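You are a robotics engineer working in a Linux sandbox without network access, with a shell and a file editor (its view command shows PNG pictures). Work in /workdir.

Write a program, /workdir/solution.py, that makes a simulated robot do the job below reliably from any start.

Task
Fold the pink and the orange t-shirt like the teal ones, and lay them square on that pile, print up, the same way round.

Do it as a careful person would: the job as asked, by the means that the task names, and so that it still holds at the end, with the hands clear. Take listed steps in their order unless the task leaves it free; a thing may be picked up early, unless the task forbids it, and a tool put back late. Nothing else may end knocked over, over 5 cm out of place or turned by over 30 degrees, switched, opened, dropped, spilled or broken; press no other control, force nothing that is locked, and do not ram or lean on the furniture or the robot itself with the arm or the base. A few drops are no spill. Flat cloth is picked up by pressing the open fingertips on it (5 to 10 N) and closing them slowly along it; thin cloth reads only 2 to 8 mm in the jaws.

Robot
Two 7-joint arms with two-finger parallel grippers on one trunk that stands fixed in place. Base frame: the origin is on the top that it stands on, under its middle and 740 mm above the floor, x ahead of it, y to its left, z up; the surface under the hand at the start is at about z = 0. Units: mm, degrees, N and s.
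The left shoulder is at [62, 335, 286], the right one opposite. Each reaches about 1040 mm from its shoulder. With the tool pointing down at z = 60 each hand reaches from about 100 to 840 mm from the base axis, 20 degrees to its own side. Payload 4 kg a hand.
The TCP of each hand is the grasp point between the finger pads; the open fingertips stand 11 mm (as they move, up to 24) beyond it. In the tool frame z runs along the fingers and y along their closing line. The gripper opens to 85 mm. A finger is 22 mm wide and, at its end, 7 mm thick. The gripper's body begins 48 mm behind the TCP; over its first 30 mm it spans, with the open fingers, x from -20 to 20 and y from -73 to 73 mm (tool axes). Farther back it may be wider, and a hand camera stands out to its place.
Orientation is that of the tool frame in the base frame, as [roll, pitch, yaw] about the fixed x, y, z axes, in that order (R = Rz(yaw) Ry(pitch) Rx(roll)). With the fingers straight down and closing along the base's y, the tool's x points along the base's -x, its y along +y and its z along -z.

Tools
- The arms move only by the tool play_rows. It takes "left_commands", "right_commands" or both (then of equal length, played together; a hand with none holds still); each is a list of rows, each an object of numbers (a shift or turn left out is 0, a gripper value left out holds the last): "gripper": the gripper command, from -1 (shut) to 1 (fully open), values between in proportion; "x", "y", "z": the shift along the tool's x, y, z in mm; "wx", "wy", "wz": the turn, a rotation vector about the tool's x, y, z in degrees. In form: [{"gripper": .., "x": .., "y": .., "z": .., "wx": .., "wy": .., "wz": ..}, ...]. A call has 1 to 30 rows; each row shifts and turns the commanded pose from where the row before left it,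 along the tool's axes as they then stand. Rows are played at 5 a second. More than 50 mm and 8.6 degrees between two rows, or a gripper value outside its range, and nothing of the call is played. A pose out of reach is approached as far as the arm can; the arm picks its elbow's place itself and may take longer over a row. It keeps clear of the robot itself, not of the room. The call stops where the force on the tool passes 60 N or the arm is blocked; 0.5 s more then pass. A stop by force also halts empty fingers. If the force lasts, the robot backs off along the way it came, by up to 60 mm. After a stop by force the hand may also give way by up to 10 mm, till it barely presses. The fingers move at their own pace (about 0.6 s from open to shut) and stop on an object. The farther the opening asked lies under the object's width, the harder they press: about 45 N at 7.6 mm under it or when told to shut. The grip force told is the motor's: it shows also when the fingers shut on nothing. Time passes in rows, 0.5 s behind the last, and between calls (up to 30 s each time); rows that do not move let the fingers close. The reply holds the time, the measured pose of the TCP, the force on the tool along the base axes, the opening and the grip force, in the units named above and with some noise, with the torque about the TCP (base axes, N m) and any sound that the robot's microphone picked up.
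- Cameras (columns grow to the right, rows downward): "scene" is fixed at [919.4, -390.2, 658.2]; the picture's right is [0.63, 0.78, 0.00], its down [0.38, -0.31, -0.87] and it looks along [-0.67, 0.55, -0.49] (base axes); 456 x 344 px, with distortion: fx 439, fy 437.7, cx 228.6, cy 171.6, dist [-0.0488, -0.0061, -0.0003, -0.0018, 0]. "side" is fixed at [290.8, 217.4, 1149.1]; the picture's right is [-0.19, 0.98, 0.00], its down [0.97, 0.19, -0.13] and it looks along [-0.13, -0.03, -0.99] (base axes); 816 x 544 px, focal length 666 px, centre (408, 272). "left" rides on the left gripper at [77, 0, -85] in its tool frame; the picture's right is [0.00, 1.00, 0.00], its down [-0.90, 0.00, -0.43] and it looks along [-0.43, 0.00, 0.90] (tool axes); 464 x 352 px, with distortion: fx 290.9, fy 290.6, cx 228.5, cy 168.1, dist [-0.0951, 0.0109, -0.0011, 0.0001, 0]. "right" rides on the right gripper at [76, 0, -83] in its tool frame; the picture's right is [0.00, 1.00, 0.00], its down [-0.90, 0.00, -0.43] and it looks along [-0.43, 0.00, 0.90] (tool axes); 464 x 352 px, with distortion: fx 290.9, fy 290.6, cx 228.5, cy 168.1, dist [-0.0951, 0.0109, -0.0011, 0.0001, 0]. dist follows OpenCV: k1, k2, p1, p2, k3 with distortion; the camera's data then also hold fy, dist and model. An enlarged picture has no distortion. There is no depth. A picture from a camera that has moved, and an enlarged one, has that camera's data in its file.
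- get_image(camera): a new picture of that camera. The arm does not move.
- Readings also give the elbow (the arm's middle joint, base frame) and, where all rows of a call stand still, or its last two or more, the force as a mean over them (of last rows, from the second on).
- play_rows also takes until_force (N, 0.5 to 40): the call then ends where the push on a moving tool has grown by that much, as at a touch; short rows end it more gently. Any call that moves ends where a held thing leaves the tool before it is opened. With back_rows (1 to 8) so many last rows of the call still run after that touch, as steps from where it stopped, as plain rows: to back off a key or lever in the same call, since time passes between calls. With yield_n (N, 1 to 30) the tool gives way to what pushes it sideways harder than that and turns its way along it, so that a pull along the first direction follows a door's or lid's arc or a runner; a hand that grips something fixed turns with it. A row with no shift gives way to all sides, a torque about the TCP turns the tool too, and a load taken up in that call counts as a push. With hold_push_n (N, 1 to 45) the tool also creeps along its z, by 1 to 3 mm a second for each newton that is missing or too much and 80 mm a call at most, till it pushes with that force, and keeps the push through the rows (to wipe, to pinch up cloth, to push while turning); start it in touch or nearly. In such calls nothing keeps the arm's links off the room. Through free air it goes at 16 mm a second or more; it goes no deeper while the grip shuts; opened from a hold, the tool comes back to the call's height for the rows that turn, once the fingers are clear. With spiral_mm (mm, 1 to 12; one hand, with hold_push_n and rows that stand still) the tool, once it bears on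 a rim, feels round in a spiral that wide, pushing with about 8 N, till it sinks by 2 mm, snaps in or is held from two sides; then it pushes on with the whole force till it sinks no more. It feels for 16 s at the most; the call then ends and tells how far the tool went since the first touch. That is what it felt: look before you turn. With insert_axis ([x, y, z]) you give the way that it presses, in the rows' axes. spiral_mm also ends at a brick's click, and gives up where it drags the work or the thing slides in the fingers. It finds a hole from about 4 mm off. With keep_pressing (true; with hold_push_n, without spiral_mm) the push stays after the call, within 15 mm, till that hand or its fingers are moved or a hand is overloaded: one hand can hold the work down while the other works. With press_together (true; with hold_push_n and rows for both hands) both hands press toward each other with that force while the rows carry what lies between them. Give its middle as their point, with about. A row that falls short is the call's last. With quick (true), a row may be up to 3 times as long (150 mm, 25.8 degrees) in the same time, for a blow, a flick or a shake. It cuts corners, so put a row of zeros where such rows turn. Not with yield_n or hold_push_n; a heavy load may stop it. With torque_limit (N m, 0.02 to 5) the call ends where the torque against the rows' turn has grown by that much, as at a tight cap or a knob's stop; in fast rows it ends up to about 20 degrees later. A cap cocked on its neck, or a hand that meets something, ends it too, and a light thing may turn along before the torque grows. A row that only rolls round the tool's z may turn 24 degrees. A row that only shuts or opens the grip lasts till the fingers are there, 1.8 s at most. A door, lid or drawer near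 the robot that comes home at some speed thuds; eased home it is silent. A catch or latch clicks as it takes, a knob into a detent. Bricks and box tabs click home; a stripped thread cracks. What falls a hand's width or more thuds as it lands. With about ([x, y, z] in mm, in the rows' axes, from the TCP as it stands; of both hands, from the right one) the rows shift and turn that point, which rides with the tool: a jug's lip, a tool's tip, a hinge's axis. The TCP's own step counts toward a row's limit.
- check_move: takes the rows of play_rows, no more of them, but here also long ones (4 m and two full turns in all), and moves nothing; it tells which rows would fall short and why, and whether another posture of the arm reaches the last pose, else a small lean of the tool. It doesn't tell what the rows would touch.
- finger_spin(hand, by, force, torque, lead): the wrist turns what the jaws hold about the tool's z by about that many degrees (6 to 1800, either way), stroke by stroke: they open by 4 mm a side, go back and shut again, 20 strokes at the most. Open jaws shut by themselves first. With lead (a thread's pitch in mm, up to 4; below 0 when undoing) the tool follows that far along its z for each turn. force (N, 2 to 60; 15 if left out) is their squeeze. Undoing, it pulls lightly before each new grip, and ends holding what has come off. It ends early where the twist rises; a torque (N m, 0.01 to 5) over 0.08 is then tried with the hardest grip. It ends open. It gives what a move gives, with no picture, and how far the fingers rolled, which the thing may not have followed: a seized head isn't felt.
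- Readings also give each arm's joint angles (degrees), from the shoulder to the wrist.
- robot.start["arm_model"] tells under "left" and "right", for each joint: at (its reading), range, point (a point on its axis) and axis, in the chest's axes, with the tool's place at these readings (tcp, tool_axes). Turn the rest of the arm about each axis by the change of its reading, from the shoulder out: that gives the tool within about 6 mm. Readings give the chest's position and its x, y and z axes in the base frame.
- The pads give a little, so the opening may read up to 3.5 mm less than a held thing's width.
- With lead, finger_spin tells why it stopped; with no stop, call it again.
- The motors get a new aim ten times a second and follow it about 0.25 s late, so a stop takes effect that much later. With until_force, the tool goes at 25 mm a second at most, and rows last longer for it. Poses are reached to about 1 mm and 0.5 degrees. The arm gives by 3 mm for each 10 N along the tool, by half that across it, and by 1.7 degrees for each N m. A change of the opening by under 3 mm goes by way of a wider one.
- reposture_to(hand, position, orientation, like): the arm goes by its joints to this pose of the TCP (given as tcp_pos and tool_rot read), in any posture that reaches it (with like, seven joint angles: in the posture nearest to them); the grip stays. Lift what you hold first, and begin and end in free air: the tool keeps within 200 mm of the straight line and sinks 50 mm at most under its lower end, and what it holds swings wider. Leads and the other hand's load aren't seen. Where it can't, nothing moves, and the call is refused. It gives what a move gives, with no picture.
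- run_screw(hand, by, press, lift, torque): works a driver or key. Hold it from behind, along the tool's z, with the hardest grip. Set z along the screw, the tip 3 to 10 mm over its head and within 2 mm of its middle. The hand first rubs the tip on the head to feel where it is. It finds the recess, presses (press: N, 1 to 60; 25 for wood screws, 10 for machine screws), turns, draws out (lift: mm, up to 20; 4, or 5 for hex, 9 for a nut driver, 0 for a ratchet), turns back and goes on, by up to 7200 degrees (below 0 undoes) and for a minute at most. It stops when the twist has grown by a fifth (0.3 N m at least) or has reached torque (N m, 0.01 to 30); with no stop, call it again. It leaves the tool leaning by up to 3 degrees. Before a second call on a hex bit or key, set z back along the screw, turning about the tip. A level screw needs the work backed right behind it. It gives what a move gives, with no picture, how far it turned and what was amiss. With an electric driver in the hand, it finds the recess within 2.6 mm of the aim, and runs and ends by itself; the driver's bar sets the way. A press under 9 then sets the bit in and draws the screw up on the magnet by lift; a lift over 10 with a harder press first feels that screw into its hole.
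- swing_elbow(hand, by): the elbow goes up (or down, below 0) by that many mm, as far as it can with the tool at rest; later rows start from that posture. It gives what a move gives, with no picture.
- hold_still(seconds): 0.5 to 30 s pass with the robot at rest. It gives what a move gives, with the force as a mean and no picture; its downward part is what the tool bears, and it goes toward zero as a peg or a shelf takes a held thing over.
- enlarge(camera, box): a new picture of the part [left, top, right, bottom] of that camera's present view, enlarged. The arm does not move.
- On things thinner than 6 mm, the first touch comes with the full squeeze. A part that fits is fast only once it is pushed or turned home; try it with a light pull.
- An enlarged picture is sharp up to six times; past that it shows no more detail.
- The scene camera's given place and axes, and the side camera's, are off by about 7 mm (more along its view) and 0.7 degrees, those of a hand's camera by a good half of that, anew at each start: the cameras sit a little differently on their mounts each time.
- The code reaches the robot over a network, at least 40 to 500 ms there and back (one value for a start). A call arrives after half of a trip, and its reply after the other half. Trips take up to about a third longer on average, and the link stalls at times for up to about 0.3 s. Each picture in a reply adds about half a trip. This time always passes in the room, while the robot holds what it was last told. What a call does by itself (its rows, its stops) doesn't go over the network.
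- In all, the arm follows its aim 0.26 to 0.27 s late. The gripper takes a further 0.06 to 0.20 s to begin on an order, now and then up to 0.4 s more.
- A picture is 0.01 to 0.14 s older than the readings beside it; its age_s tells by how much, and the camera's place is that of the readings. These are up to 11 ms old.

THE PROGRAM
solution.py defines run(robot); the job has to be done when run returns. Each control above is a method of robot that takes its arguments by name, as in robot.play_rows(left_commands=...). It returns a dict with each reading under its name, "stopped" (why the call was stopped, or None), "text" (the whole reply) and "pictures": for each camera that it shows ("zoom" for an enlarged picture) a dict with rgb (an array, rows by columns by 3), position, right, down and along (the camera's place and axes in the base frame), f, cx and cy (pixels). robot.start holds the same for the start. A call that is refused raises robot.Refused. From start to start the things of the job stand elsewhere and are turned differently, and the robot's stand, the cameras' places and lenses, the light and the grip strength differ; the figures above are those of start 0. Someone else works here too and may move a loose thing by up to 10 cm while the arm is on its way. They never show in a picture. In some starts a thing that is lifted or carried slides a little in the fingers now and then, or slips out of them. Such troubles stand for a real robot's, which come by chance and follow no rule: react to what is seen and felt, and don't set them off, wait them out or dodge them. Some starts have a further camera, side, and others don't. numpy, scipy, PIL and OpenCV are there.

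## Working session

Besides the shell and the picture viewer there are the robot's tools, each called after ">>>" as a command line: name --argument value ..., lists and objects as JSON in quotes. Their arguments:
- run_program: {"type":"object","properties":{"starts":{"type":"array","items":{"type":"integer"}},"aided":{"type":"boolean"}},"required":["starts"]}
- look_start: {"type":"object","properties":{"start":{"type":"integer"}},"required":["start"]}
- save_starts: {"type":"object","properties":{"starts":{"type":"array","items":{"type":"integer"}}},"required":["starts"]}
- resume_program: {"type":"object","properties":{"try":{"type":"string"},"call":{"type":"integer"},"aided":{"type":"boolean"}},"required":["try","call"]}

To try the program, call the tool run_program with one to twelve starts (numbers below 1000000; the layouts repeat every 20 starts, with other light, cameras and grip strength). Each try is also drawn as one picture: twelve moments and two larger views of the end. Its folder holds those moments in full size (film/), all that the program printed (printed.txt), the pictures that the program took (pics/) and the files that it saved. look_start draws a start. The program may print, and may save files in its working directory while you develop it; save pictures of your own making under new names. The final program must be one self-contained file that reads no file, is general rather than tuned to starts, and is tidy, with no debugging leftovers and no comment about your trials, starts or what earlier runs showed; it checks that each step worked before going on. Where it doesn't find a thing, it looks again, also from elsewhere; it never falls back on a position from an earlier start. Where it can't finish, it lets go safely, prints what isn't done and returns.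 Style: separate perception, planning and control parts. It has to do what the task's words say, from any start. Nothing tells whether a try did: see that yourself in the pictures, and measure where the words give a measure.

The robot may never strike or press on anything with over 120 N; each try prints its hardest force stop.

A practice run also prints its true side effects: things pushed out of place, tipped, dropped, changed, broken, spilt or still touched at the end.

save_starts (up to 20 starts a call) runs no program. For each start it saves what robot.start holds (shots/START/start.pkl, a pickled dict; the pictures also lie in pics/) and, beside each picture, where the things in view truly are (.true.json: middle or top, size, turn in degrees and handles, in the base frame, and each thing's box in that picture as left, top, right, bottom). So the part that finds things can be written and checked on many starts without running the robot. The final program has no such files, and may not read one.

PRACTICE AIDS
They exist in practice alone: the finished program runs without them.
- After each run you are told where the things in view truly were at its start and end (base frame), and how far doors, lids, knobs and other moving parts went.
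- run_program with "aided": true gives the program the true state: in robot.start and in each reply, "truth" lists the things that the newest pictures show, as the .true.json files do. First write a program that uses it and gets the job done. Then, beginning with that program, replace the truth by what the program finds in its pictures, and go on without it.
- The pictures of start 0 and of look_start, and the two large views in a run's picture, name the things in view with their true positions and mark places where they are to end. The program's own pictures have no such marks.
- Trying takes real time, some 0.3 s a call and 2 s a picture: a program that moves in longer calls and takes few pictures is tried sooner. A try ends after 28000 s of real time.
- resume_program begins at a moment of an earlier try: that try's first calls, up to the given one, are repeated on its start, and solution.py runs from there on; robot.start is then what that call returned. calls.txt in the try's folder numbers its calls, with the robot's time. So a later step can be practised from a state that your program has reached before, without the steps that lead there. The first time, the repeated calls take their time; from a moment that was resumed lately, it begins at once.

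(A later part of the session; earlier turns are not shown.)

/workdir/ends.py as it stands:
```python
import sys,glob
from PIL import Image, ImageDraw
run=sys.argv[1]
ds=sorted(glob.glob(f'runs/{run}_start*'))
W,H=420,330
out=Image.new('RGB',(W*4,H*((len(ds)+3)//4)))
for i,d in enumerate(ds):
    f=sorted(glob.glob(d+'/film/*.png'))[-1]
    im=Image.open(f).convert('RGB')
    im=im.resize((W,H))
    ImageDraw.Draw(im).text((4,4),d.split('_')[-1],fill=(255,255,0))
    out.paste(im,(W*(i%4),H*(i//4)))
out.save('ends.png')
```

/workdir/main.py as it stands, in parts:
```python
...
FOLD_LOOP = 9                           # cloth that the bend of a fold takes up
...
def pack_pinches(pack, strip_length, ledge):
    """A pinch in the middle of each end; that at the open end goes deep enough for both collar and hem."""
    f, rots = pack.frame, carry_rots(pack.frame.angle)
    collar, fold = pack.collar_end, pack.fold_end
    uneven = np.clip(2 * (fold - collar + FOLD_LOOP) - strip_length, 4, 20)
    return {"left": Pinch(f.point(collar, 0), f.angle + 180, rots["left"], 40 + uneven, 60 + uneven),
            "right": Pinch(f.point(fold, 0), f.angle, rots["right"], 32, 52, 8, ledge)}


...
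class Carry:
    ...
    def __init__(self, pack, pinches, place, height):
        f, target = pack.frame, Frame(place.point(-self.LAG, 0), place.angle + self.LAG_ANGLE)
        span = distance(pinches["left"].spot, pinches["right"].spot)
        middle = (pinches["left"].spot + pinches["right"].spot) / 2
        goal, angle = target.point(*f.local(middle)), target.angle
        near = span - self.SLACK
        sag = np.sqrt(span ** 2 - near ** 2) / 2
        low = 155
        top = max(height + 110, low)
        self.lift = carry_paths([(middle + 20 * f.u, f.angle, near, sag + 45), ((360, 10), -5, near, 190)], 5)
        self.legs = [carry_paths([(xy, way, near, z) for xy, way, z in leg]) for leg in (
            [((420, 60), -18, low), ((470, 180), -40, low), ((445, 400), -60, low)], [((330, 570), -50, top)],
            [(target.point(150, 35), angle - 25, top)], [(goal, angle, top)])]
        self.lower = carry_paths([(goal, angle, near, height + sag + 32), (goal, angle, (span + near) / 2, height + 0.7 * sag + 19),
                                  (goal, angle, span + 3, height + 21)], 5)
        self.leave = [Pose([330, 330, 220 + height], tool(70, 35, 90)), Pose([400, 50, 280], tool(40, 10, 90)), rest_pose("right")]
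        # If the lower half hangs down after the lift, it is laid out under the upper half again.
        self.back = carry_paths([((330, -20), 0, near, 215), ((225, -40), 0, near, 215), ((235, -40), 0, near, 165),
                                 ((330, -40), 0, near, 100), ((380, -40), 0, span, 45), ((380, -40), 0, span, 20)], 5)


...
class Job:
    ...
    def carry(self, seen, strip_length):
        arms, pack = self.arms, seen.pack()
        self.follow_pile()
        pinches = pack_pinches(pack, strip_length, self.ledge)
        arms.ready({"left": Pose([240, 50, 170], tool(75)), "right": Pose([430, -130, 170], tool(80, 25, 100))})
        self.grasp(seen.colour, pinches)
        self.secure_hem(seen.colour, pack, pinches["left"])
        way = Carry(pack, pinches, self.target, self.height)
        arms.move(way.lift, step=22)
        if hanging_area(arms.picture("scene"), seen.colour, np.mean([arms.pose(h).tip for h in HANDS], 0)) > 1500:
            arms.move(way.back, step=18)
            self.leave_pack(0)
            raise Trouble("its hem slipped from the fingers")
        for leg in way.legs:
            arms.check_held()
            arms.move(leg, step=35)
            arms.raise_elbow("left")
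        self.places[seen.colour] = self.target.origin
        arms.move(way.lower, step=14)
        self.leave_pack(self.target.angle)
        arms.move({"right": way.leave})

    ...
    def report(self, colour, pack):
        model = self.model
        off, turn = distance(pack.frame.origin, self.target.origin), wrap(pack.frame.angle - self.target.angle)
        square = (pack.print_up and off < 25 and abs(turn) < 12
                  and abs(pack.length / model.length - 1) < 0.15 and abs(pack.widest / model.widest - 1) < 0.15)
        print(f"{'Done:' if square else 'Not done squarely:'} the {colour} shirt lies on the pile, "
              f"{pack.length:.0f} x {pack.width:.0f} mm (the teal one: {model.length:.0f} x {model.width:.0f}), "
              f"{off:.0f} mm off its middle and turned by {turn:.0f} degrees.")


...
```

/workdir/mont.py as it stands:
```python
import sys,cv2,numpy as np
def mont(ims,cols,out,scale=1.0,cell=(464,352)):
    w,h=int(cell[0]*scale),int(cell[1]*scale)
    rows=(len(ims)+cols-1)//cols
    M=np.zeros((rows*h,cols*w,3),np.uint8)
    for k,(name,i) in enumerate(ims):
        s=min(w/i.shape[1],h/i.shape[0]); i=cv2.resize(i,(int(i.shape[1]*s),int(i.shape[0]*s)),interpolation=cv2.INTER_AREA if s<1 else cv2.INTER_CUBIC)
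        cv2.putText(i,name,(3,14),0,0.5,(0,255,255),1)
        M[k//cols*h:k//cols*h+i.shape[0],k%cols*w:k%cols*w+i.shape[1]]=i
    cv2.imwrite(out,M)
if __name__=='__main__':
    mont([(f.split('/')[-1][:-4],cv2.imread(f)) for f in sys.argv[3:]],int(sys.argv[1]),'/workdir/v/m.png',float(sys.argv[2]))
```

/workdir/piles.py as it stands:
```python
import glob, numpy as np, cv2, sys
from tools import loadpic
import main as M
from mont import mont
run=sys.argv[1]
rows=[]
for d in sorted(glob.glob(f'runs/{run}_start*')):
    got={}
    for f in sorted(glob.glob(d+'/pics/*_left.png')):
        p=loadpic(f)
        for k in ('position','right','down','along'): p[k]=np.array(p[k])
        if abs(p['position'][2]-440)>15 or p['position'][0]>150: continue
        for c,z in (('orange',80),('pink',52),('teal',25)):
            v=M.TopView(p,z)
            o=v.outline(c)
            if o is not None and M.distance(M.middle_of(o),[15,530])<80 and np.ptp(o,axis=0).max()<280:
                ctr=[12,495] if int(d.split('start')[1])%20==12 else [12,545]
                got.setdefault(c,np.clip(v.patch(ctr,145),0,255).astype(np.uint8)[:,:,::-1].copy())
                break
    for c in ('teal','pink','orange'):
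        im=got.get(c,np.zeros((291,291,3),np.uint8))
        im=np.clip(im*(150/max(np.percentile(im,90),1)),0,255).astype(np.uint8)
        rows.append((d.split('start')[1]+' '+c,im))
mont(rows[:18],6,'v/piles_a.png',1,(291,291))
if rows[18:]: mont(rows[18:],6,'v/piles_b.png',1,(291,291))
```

View /workdir/v/m.png

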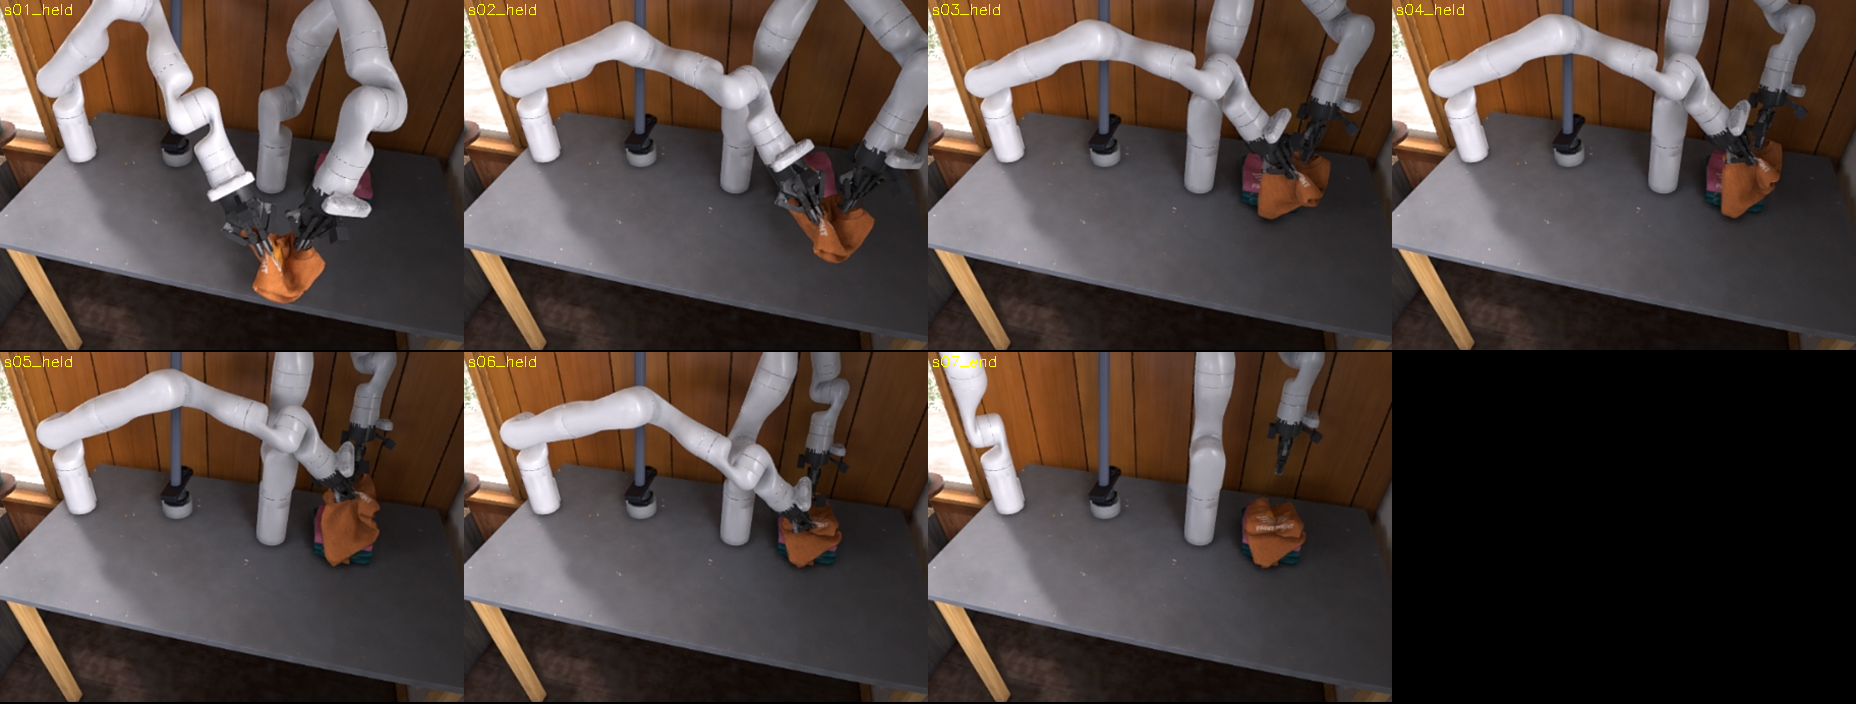

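```bash
cd /workdir && python - <<'E'
s=open('main_v8.py').read()
for a,b in (("uneven = np.clip(2 * (fold - collar + FOLD_LOOP) - strip_length, 4, 20)","uneven = np.clip(abs(2 * (fold - collar + FOLD_LOOP) - strip_length), 9, 20)"),
 ("top = max(height + 110, low)","top = max(height + 110, low + 25)"),
 ("0)) > 1500:","0)) > 2500:"),
 ("pack.print_up and off < 25 and","pack.print_up and off < 20 and")):
    assert s.count(a)==1,a
    s=s.replace(a,b)
for f in ('main.py','main_v9.py','solution.py'): open(f,'w').write(s)
E
diff main_v8.py solution.py; python -c "import solution"
```

```text
458c458
<     uneven = np.clip(2 * (fold - collar + FOLD_LOOP) - strip_length, 4, 20)
---
>     uneven = np.clip(abs(2 * (fold - collar + FOLD_LOOP) - strip_length), 9, 20)
493c493
<         top = max(height + 110, low)
---
>         top = max(height + 110, low + 25)
855c855
<         if hanging_area(arms.picture("scene"), seen.colour, np.mean([arms.pose(h).tip for h in HANDS], 0)) > 1500:
---
>         if hanging_area(arms.picture("scene"), seen.colour, np.mean([arms.pose(h).tip for h in HANDS], 0)) > 2500:
939c939
<         square = (pack.print_up and off < 25 and abs(turn) < 12
---
>         square = (pack.print_up and off < 20 and abs(turn) < 12
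```

>>> run_program --starts '[143,144,145,146,147,148,149,150,151,152]'

```text
start 143: the program ran to its end; ended at 559 s after 242 calls; force stops 0; side effects: none; picture: runs/033_start143/film.png
truly, at the start (base frame, mm): pink t-shirt middle [263.0, -210.0, 9.0]; orange t-shirt middle [259.0, 602.0, 9.0]
truly, at the end (base frame, mm): pink t-shirt middle [22.0, 542.0, 54.0]; orange t-shirt middle [16.0, 541.0, 81.0]
The pink shirt is spread flat.
The pink shirt is folded in at the left.
The pink shirt is folded in at the right.
The pink shirt is folded in half.
Done: the pink shirt lies on the pile, 225 x 174 mm (the teal one: 219 x 179), 7 mm off its middle and turned by -2 degrees.
The orange shirt is spread flat.
The orange shirt is folded in at the left.
The orange shirt is folded in at the right.
The orange shirt is folded in half.
Done: the orange shirt lies on the pile, 207 x 178 mm (the teal one: 219 x 179), 5 mm off its middle and turned by 0 degrees.

start 144: the program ran to its end; ended at 580 s after 253 calls; force stops 0; side effects: none; picture: runs/033_start144/film.png
truly, at the start (base frame, mm): pink t-shirt middle [272.0, -194.0, 9.0]; orange t-shirt middle [260.0, 602.0, 9.0]
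truly, at the end (base frame, mm): pink t-shirt middle [7.0, 540.0, 54.0]; orange t-shirt middle [12.0, 546.0, 83.0]
The pink shirt is spread flat.
The pink shirt is folded in at the left.
The pink shirt is folded in at the right.
The pink shirt is folded in half.
Done: the pink shirt lies on the pile, 220 x 181 mm (the teal one: 220 x 179), 14 mm off its middle and turned by -4 degrees.
The orange shirt is spread flat.
The orange shirt is folded in at the left.
The orange shirt is folded in at the right.
The orange shirt is folded in half.
Done: the orange shirt lies on the pile, 211 x 182 mm (the teal one: 220 x 179), 10 mm off its middle and turned by -1 degrees.

start 145: the program ran to its end; ended at 616 s after 255 calls; force stops 0; side effects: none; picture: runs/033_start145/film.png
truly, at the start (base frame, mm): pink t-shirt middle [251.0, -142.0, 9.0]; orange t-shirt middle [259.0, 602.0, 9.0]
truly, at the end (base frame, mm): pink t-shirt middle [18.0, 538.0, 56.0]; orange t-shirt middle [15.0, 545.0, 84.0]
The pink shirt is spread flat.
The pink shirt is folded in at the left.
The pink shirt is folded in at the right.
The pink shirt is folded in half.
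Done: the pink shirt lies on the pile, 219 x 166 mm (the teal one: 219 x 179), 8 mm off its middle and turned by -2 degrees.
The orange shirt is spread flat.
The orange shirt is folded in at the left.
The orange shirt is folded in at the right.
The orange shirt is folded in half.
The orange shirt: it doesn't lie where it did.
Done: the orange shirt lies on the pile, 209 x 171 mm (the teal one: 219 x 179), 9 mm off its middle and turned by -3 degrees.

start 146: the program ran to its end; ended at 607 s after 237 calls; force stops 0; side effects: none; picture: runs/033_start146/film.png
truly, at the start (base frame, mm): pink t-shirt middle [285.0, -200.0, 9.0]; orange t-shirt middle [259.0, 602.0, 9.0]
truly, at the end (base frame, mm): pink t-shirt middle [19.0, 544.0, 54.0]; orange t-shirt middle [21.0, 542.0, 82.0]
The pink shirt is spread flat.
The pink shirt is folded in at the left.
The pink shirt is folded in at the right.
The pink shirt is folded in half.
Done: the pink shirt lies on the pile, 225 x 168 mm (the teal one: 219 x 179), 4 mm off its middle and turned by -0 degrees.
The orange shirt is spread flat.
The orange shirt is folded in at the left.
The orange shirt is folded in at the right.
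The orange shirt is folded in half.
Done: the orange shirt lies on the pile, 209 x 170 mm (the teal one: 219 x 179), 2 mm off its middle and turned by -1 degrees.

start 147: the program ran to its end; ended at 624 s after 237 calls; force stops 0; side effects: none; picture: runs/033_start147/film.png
truly, at the start (base frame, mm): pink t-shirt middle [295.0, -213.0, 9.0]; orange t-shirt middle [259.0, 602.0, 9.0]
truly, at the end (base frame, mm): pink t-shirt middle [18.0, 540.0, 56.0]; orange t-shirt middle [21.0, 539.0, 86.0]
The pink shirt is spread flat.
The pink shirt is folded in at the left.
The pink shirt is folded in at the right.
The pink shirt is folded in half.
Done: the pink shirt lies on the pile, 213 x 178 mm (the teal one: 217 x 177), 3 mm off its middle and turned by -3 degrees.
The orange shirt is spread flat.
The orange shirt is folded in at the left.
The orange shirt is folded in at the right.
The orange shirt is folded in half.
Done: the orange shirt lies on the pile, 207 x 172 mm (the teal one: 217 x 177), 8 mm off its middle and turned by -2 degrees.

start 148: the program ran to its end; ended at 553 s after 237 calls; force stops 0; side effects: none; picture: runs/033_start148/film.png
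truly, at the start (base frame, mm): pink t-shirt middle [267.0, -206.0, 9.0]; orange t-shirt middle [260.0, 602.0, 9.0]
truly, at the end (base frame, mm): pink t-shirt middle [18.0, 544.0, 55.0]; orange t-shirt middle [12.0, 547.0, 83.0]
The pink shirt is spread flat.
The pink shirt is folded in at the left.
The pink shirt is folded in at the right.
The pink shirt is folded in half.
Done: the pink shirt lies on the pile, 226 x 161 mm (the teal one: 220 x 180), 5 mm off its middle and turned by 0 degrees.
The orange shirt is spread flat.
The orange shirt is folded in at the left.
The orange shirt is folded in at the right.
The orange shirt is folded in half.
Done: the orange shirt lies on the pile, 203 x 170 mm (the teal one: 220 x 180), 3 mm off its middle and turned by -1 degrees.

start 149: the program ran to its end; ended at 592 s after 237 calls; force stops 0; side effects: none; picture: runs/033_start149/film.png
truly, at the start (base frame, mm): pink t-shirt middle [258.0, -166.0, 9.0]; orange t-shirt middle [259.0, 602.0, 9.0]
truly, at the end (base frame, mm): pink t-shirt middle [17.0, 540.0, 55.0]; orange t-shirt middle [21.0, 544.0, 86.0]
The pink shirt is spread flat.
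The pink shirt is folded in at the left.
The pink shirt is folded in at the right.
The pink shirt is folded in half.
Done: the pink shirt lies on the pile, 218 x 174 mm (the teal one: 219 x 180), 9 mm off its middle and turned by 0 degrees.
The orange shirt is spread flat.
The orange shirt is folded in at the left.
The orange shirt is folded in at the right.
The orange shirt is folded in half.
Done: the orange shirt lies on the pile, 205 x 167 mm (the teal one: 219 x 180), 2 mm off its middle and turned by -2 degrees.

start 150: the program ran to its end; ended at 571 s after 237 calls; force stops 0; side effects: none; picture: runs/033_start150/film.png
truly, at the start (base frame, mm): pink t-shirt middle [245.0, -183.0, 9.0]; orange t-shirt middle [260.0, 602.0, 9.0]
truly, at the end (base frame, mm): pink t-shirt middle [18.0, 542.0, 55.0]; orange t-shirt middle [20.0, 543.0, 84.0]
The pink shirt is spread flat.
The pink shirt is folded in at the left.
The pink shirt is folded in at the right.
The pink shirt is folded in half.
Done: the pink shirt lies on the pile, 225 x 171 mm (the teal one: 218 x 178), 3 mm off its middle and turned by 0 degrees.
The orange shirt is spread flat.
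The orange shirt is folded in at the left.
The orange shirt is folded in at the right.
The orange shirt is folded in half.
Done: the orange shirt lies on the pile, 213 x 175 mm (the teal one: 218 x 178), 2 mm off its middle and turned by 1 degrees.

start 151: the program ran to its end; ended at 598 s after 238 calls; force stops 0; side effects: none; picture: runs/033_start151/film.png
truly, at the start (base frame, mm): pink t-shirt middle [231.0, -150.0, 9.0]; orange t-shirt middle [260.0, 602.0, 9.0]
truly, at the end (base frame, mm): pink t-shirt middle [19.0, 548.0, 56.0]; orange t-shirt middle [23.0, 540.0, 86.0]
The pink shirt is spread flat.
The pink shirt is folded in at the left.
The pink shirt is folded in at the right.
The pink shirt is folded in half.
Done: the pink shirt lies on the pile, 213 x 174 mm (the teal one: 219 x 179), 4 mm off its middle and turned by -3 degrees.
The orange shirt is spread flat.
The orange shirt is folded in at the left.
The orange shirt is folded in at the right.
The orange shirt is folded in half.
Done: the orange shirt lies on the pile, 204 x 181 mm (the teal one: 219 x 179), 3 mm off its middle and turned by -5 degrees.

start 152: the program ran to its end; ended at 559 s after 237 calls; force stops 0; side effects: none; picture: runs/033_start152/film.png
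truly, at the start (base frame, mm): pink t-shirt middle [247.0, -192.0, 9.0]; orange t-shirt middle [260.0, 552.0, 9.0]
truly, at the end (base frame, mm): pink t-shirt middle [15.0, 496.0, 55.0]; orange t-shirt middle [13.0, 491.0, 85.0]
The pink shirt is spread flat.
The pink shirt is folded in at the left.
The pink shirt is folded in at the right.
The pink shirt is folded in half.
Done: the pink shirt lies on the pile, 219 x 175 mm (the teal one: 219 x 178), 8 mm off its middle and turned by -2 degrees.
The orange shirt is spread flat.
The orange shirt is folded in at the left.
The orange shirt is folded in at the right.
The orange shirt is folded in half.
Done: the orange shirt lies on the pile, 202 x 168 mm (the teal one: 219 x 178), 9 mm off its middle and turned by -2 degrees.
```

```bash
cd /workdir && python ends.py 033 && timeout 150 python piles.py 033; cmp solution.py runs/033_start143/solution.py && echo same; grep -nE "open\(|truth|pickle|imwrite|import " solution.py
```

```text
same
7:import cv2
8:import numpy as np
9:from scipy.spatial.transform import Rotation
```

View /workdir/v/piles_a.png

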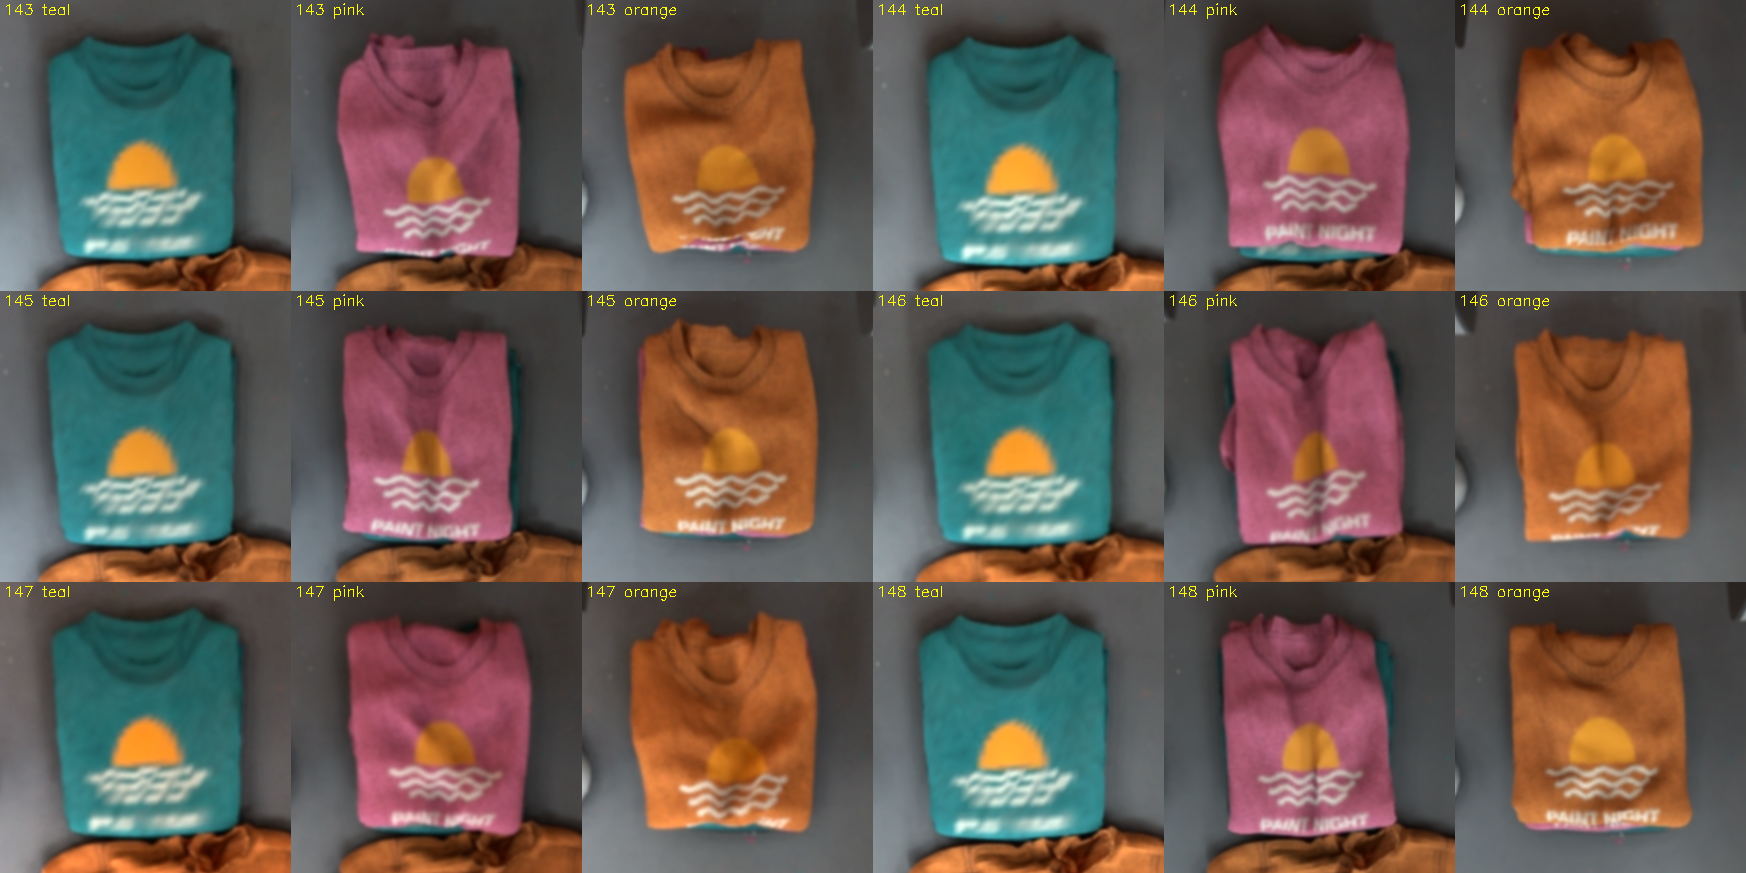

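View /workdir/v/piles_b.png

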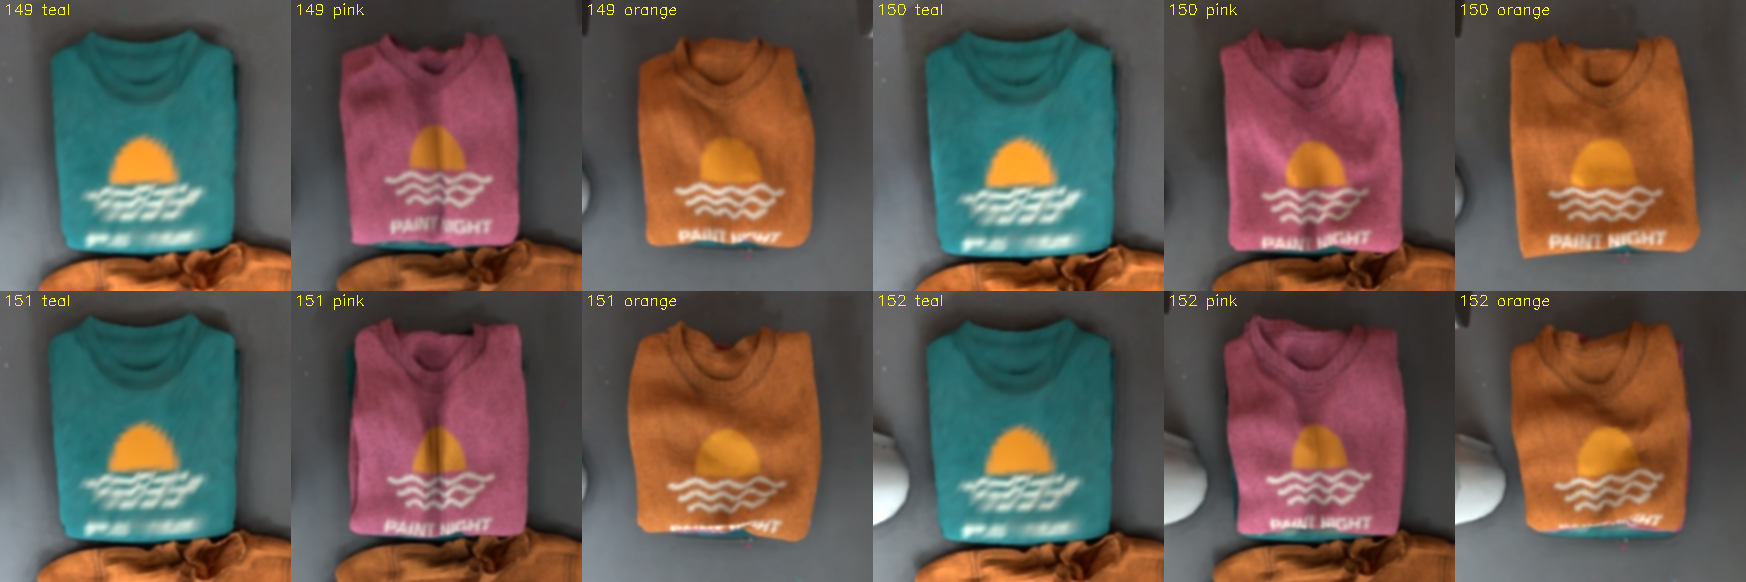

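View /workdir/ends.png

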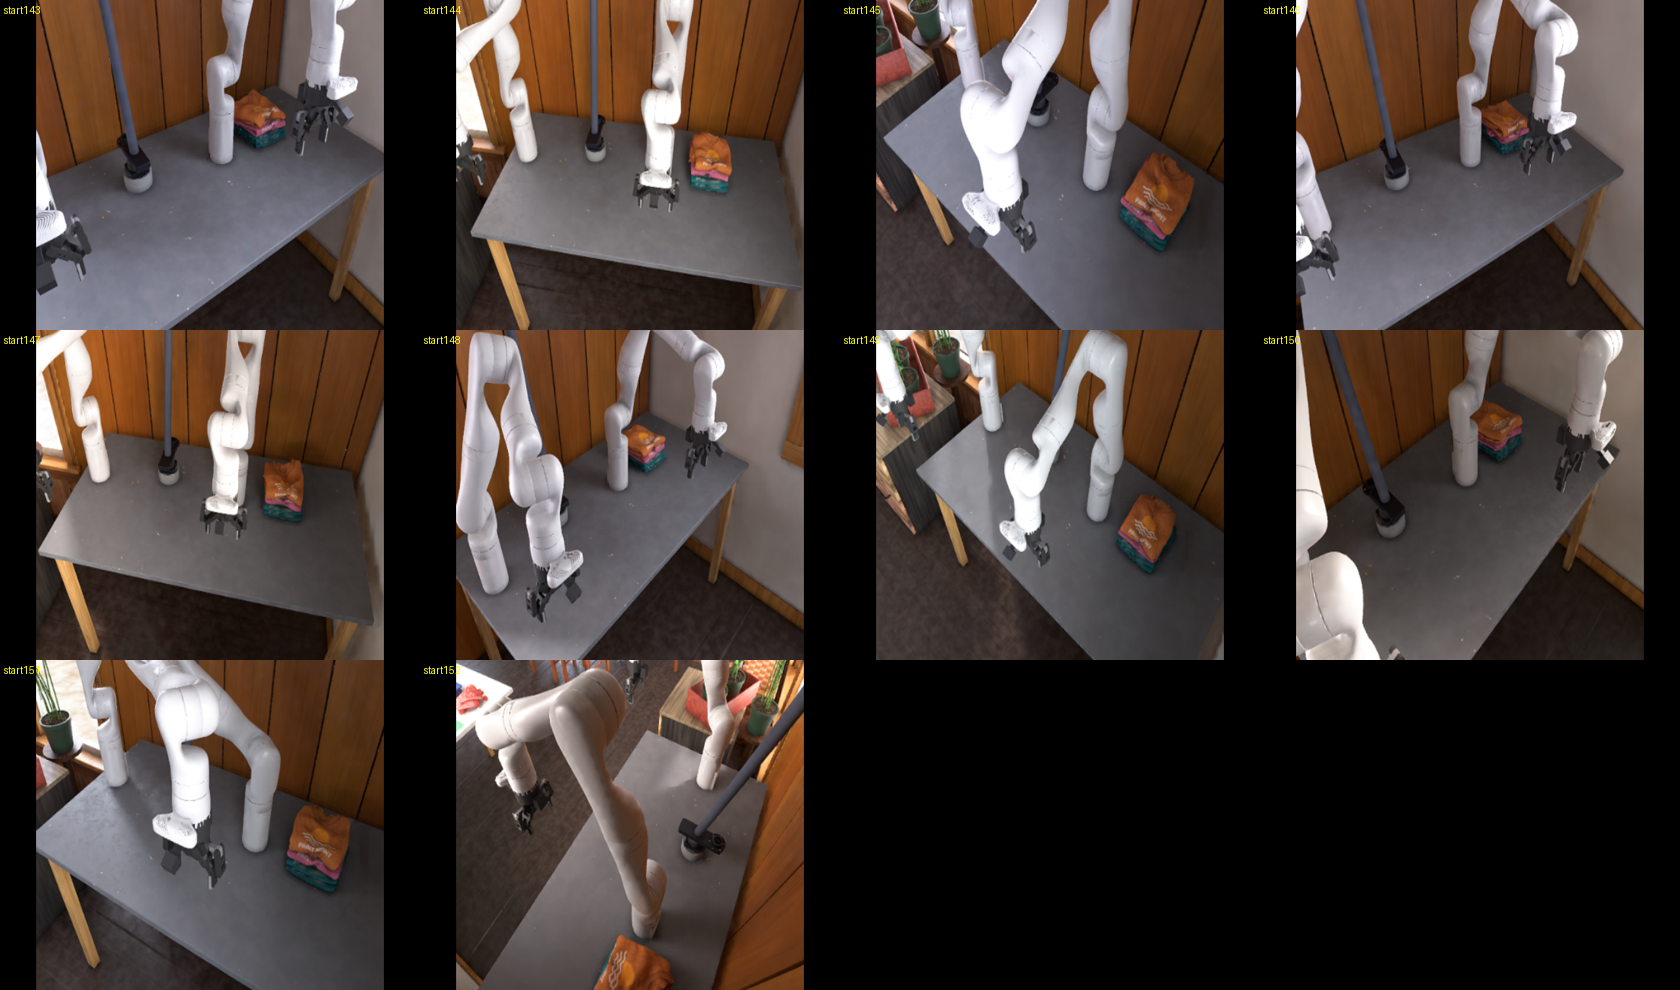

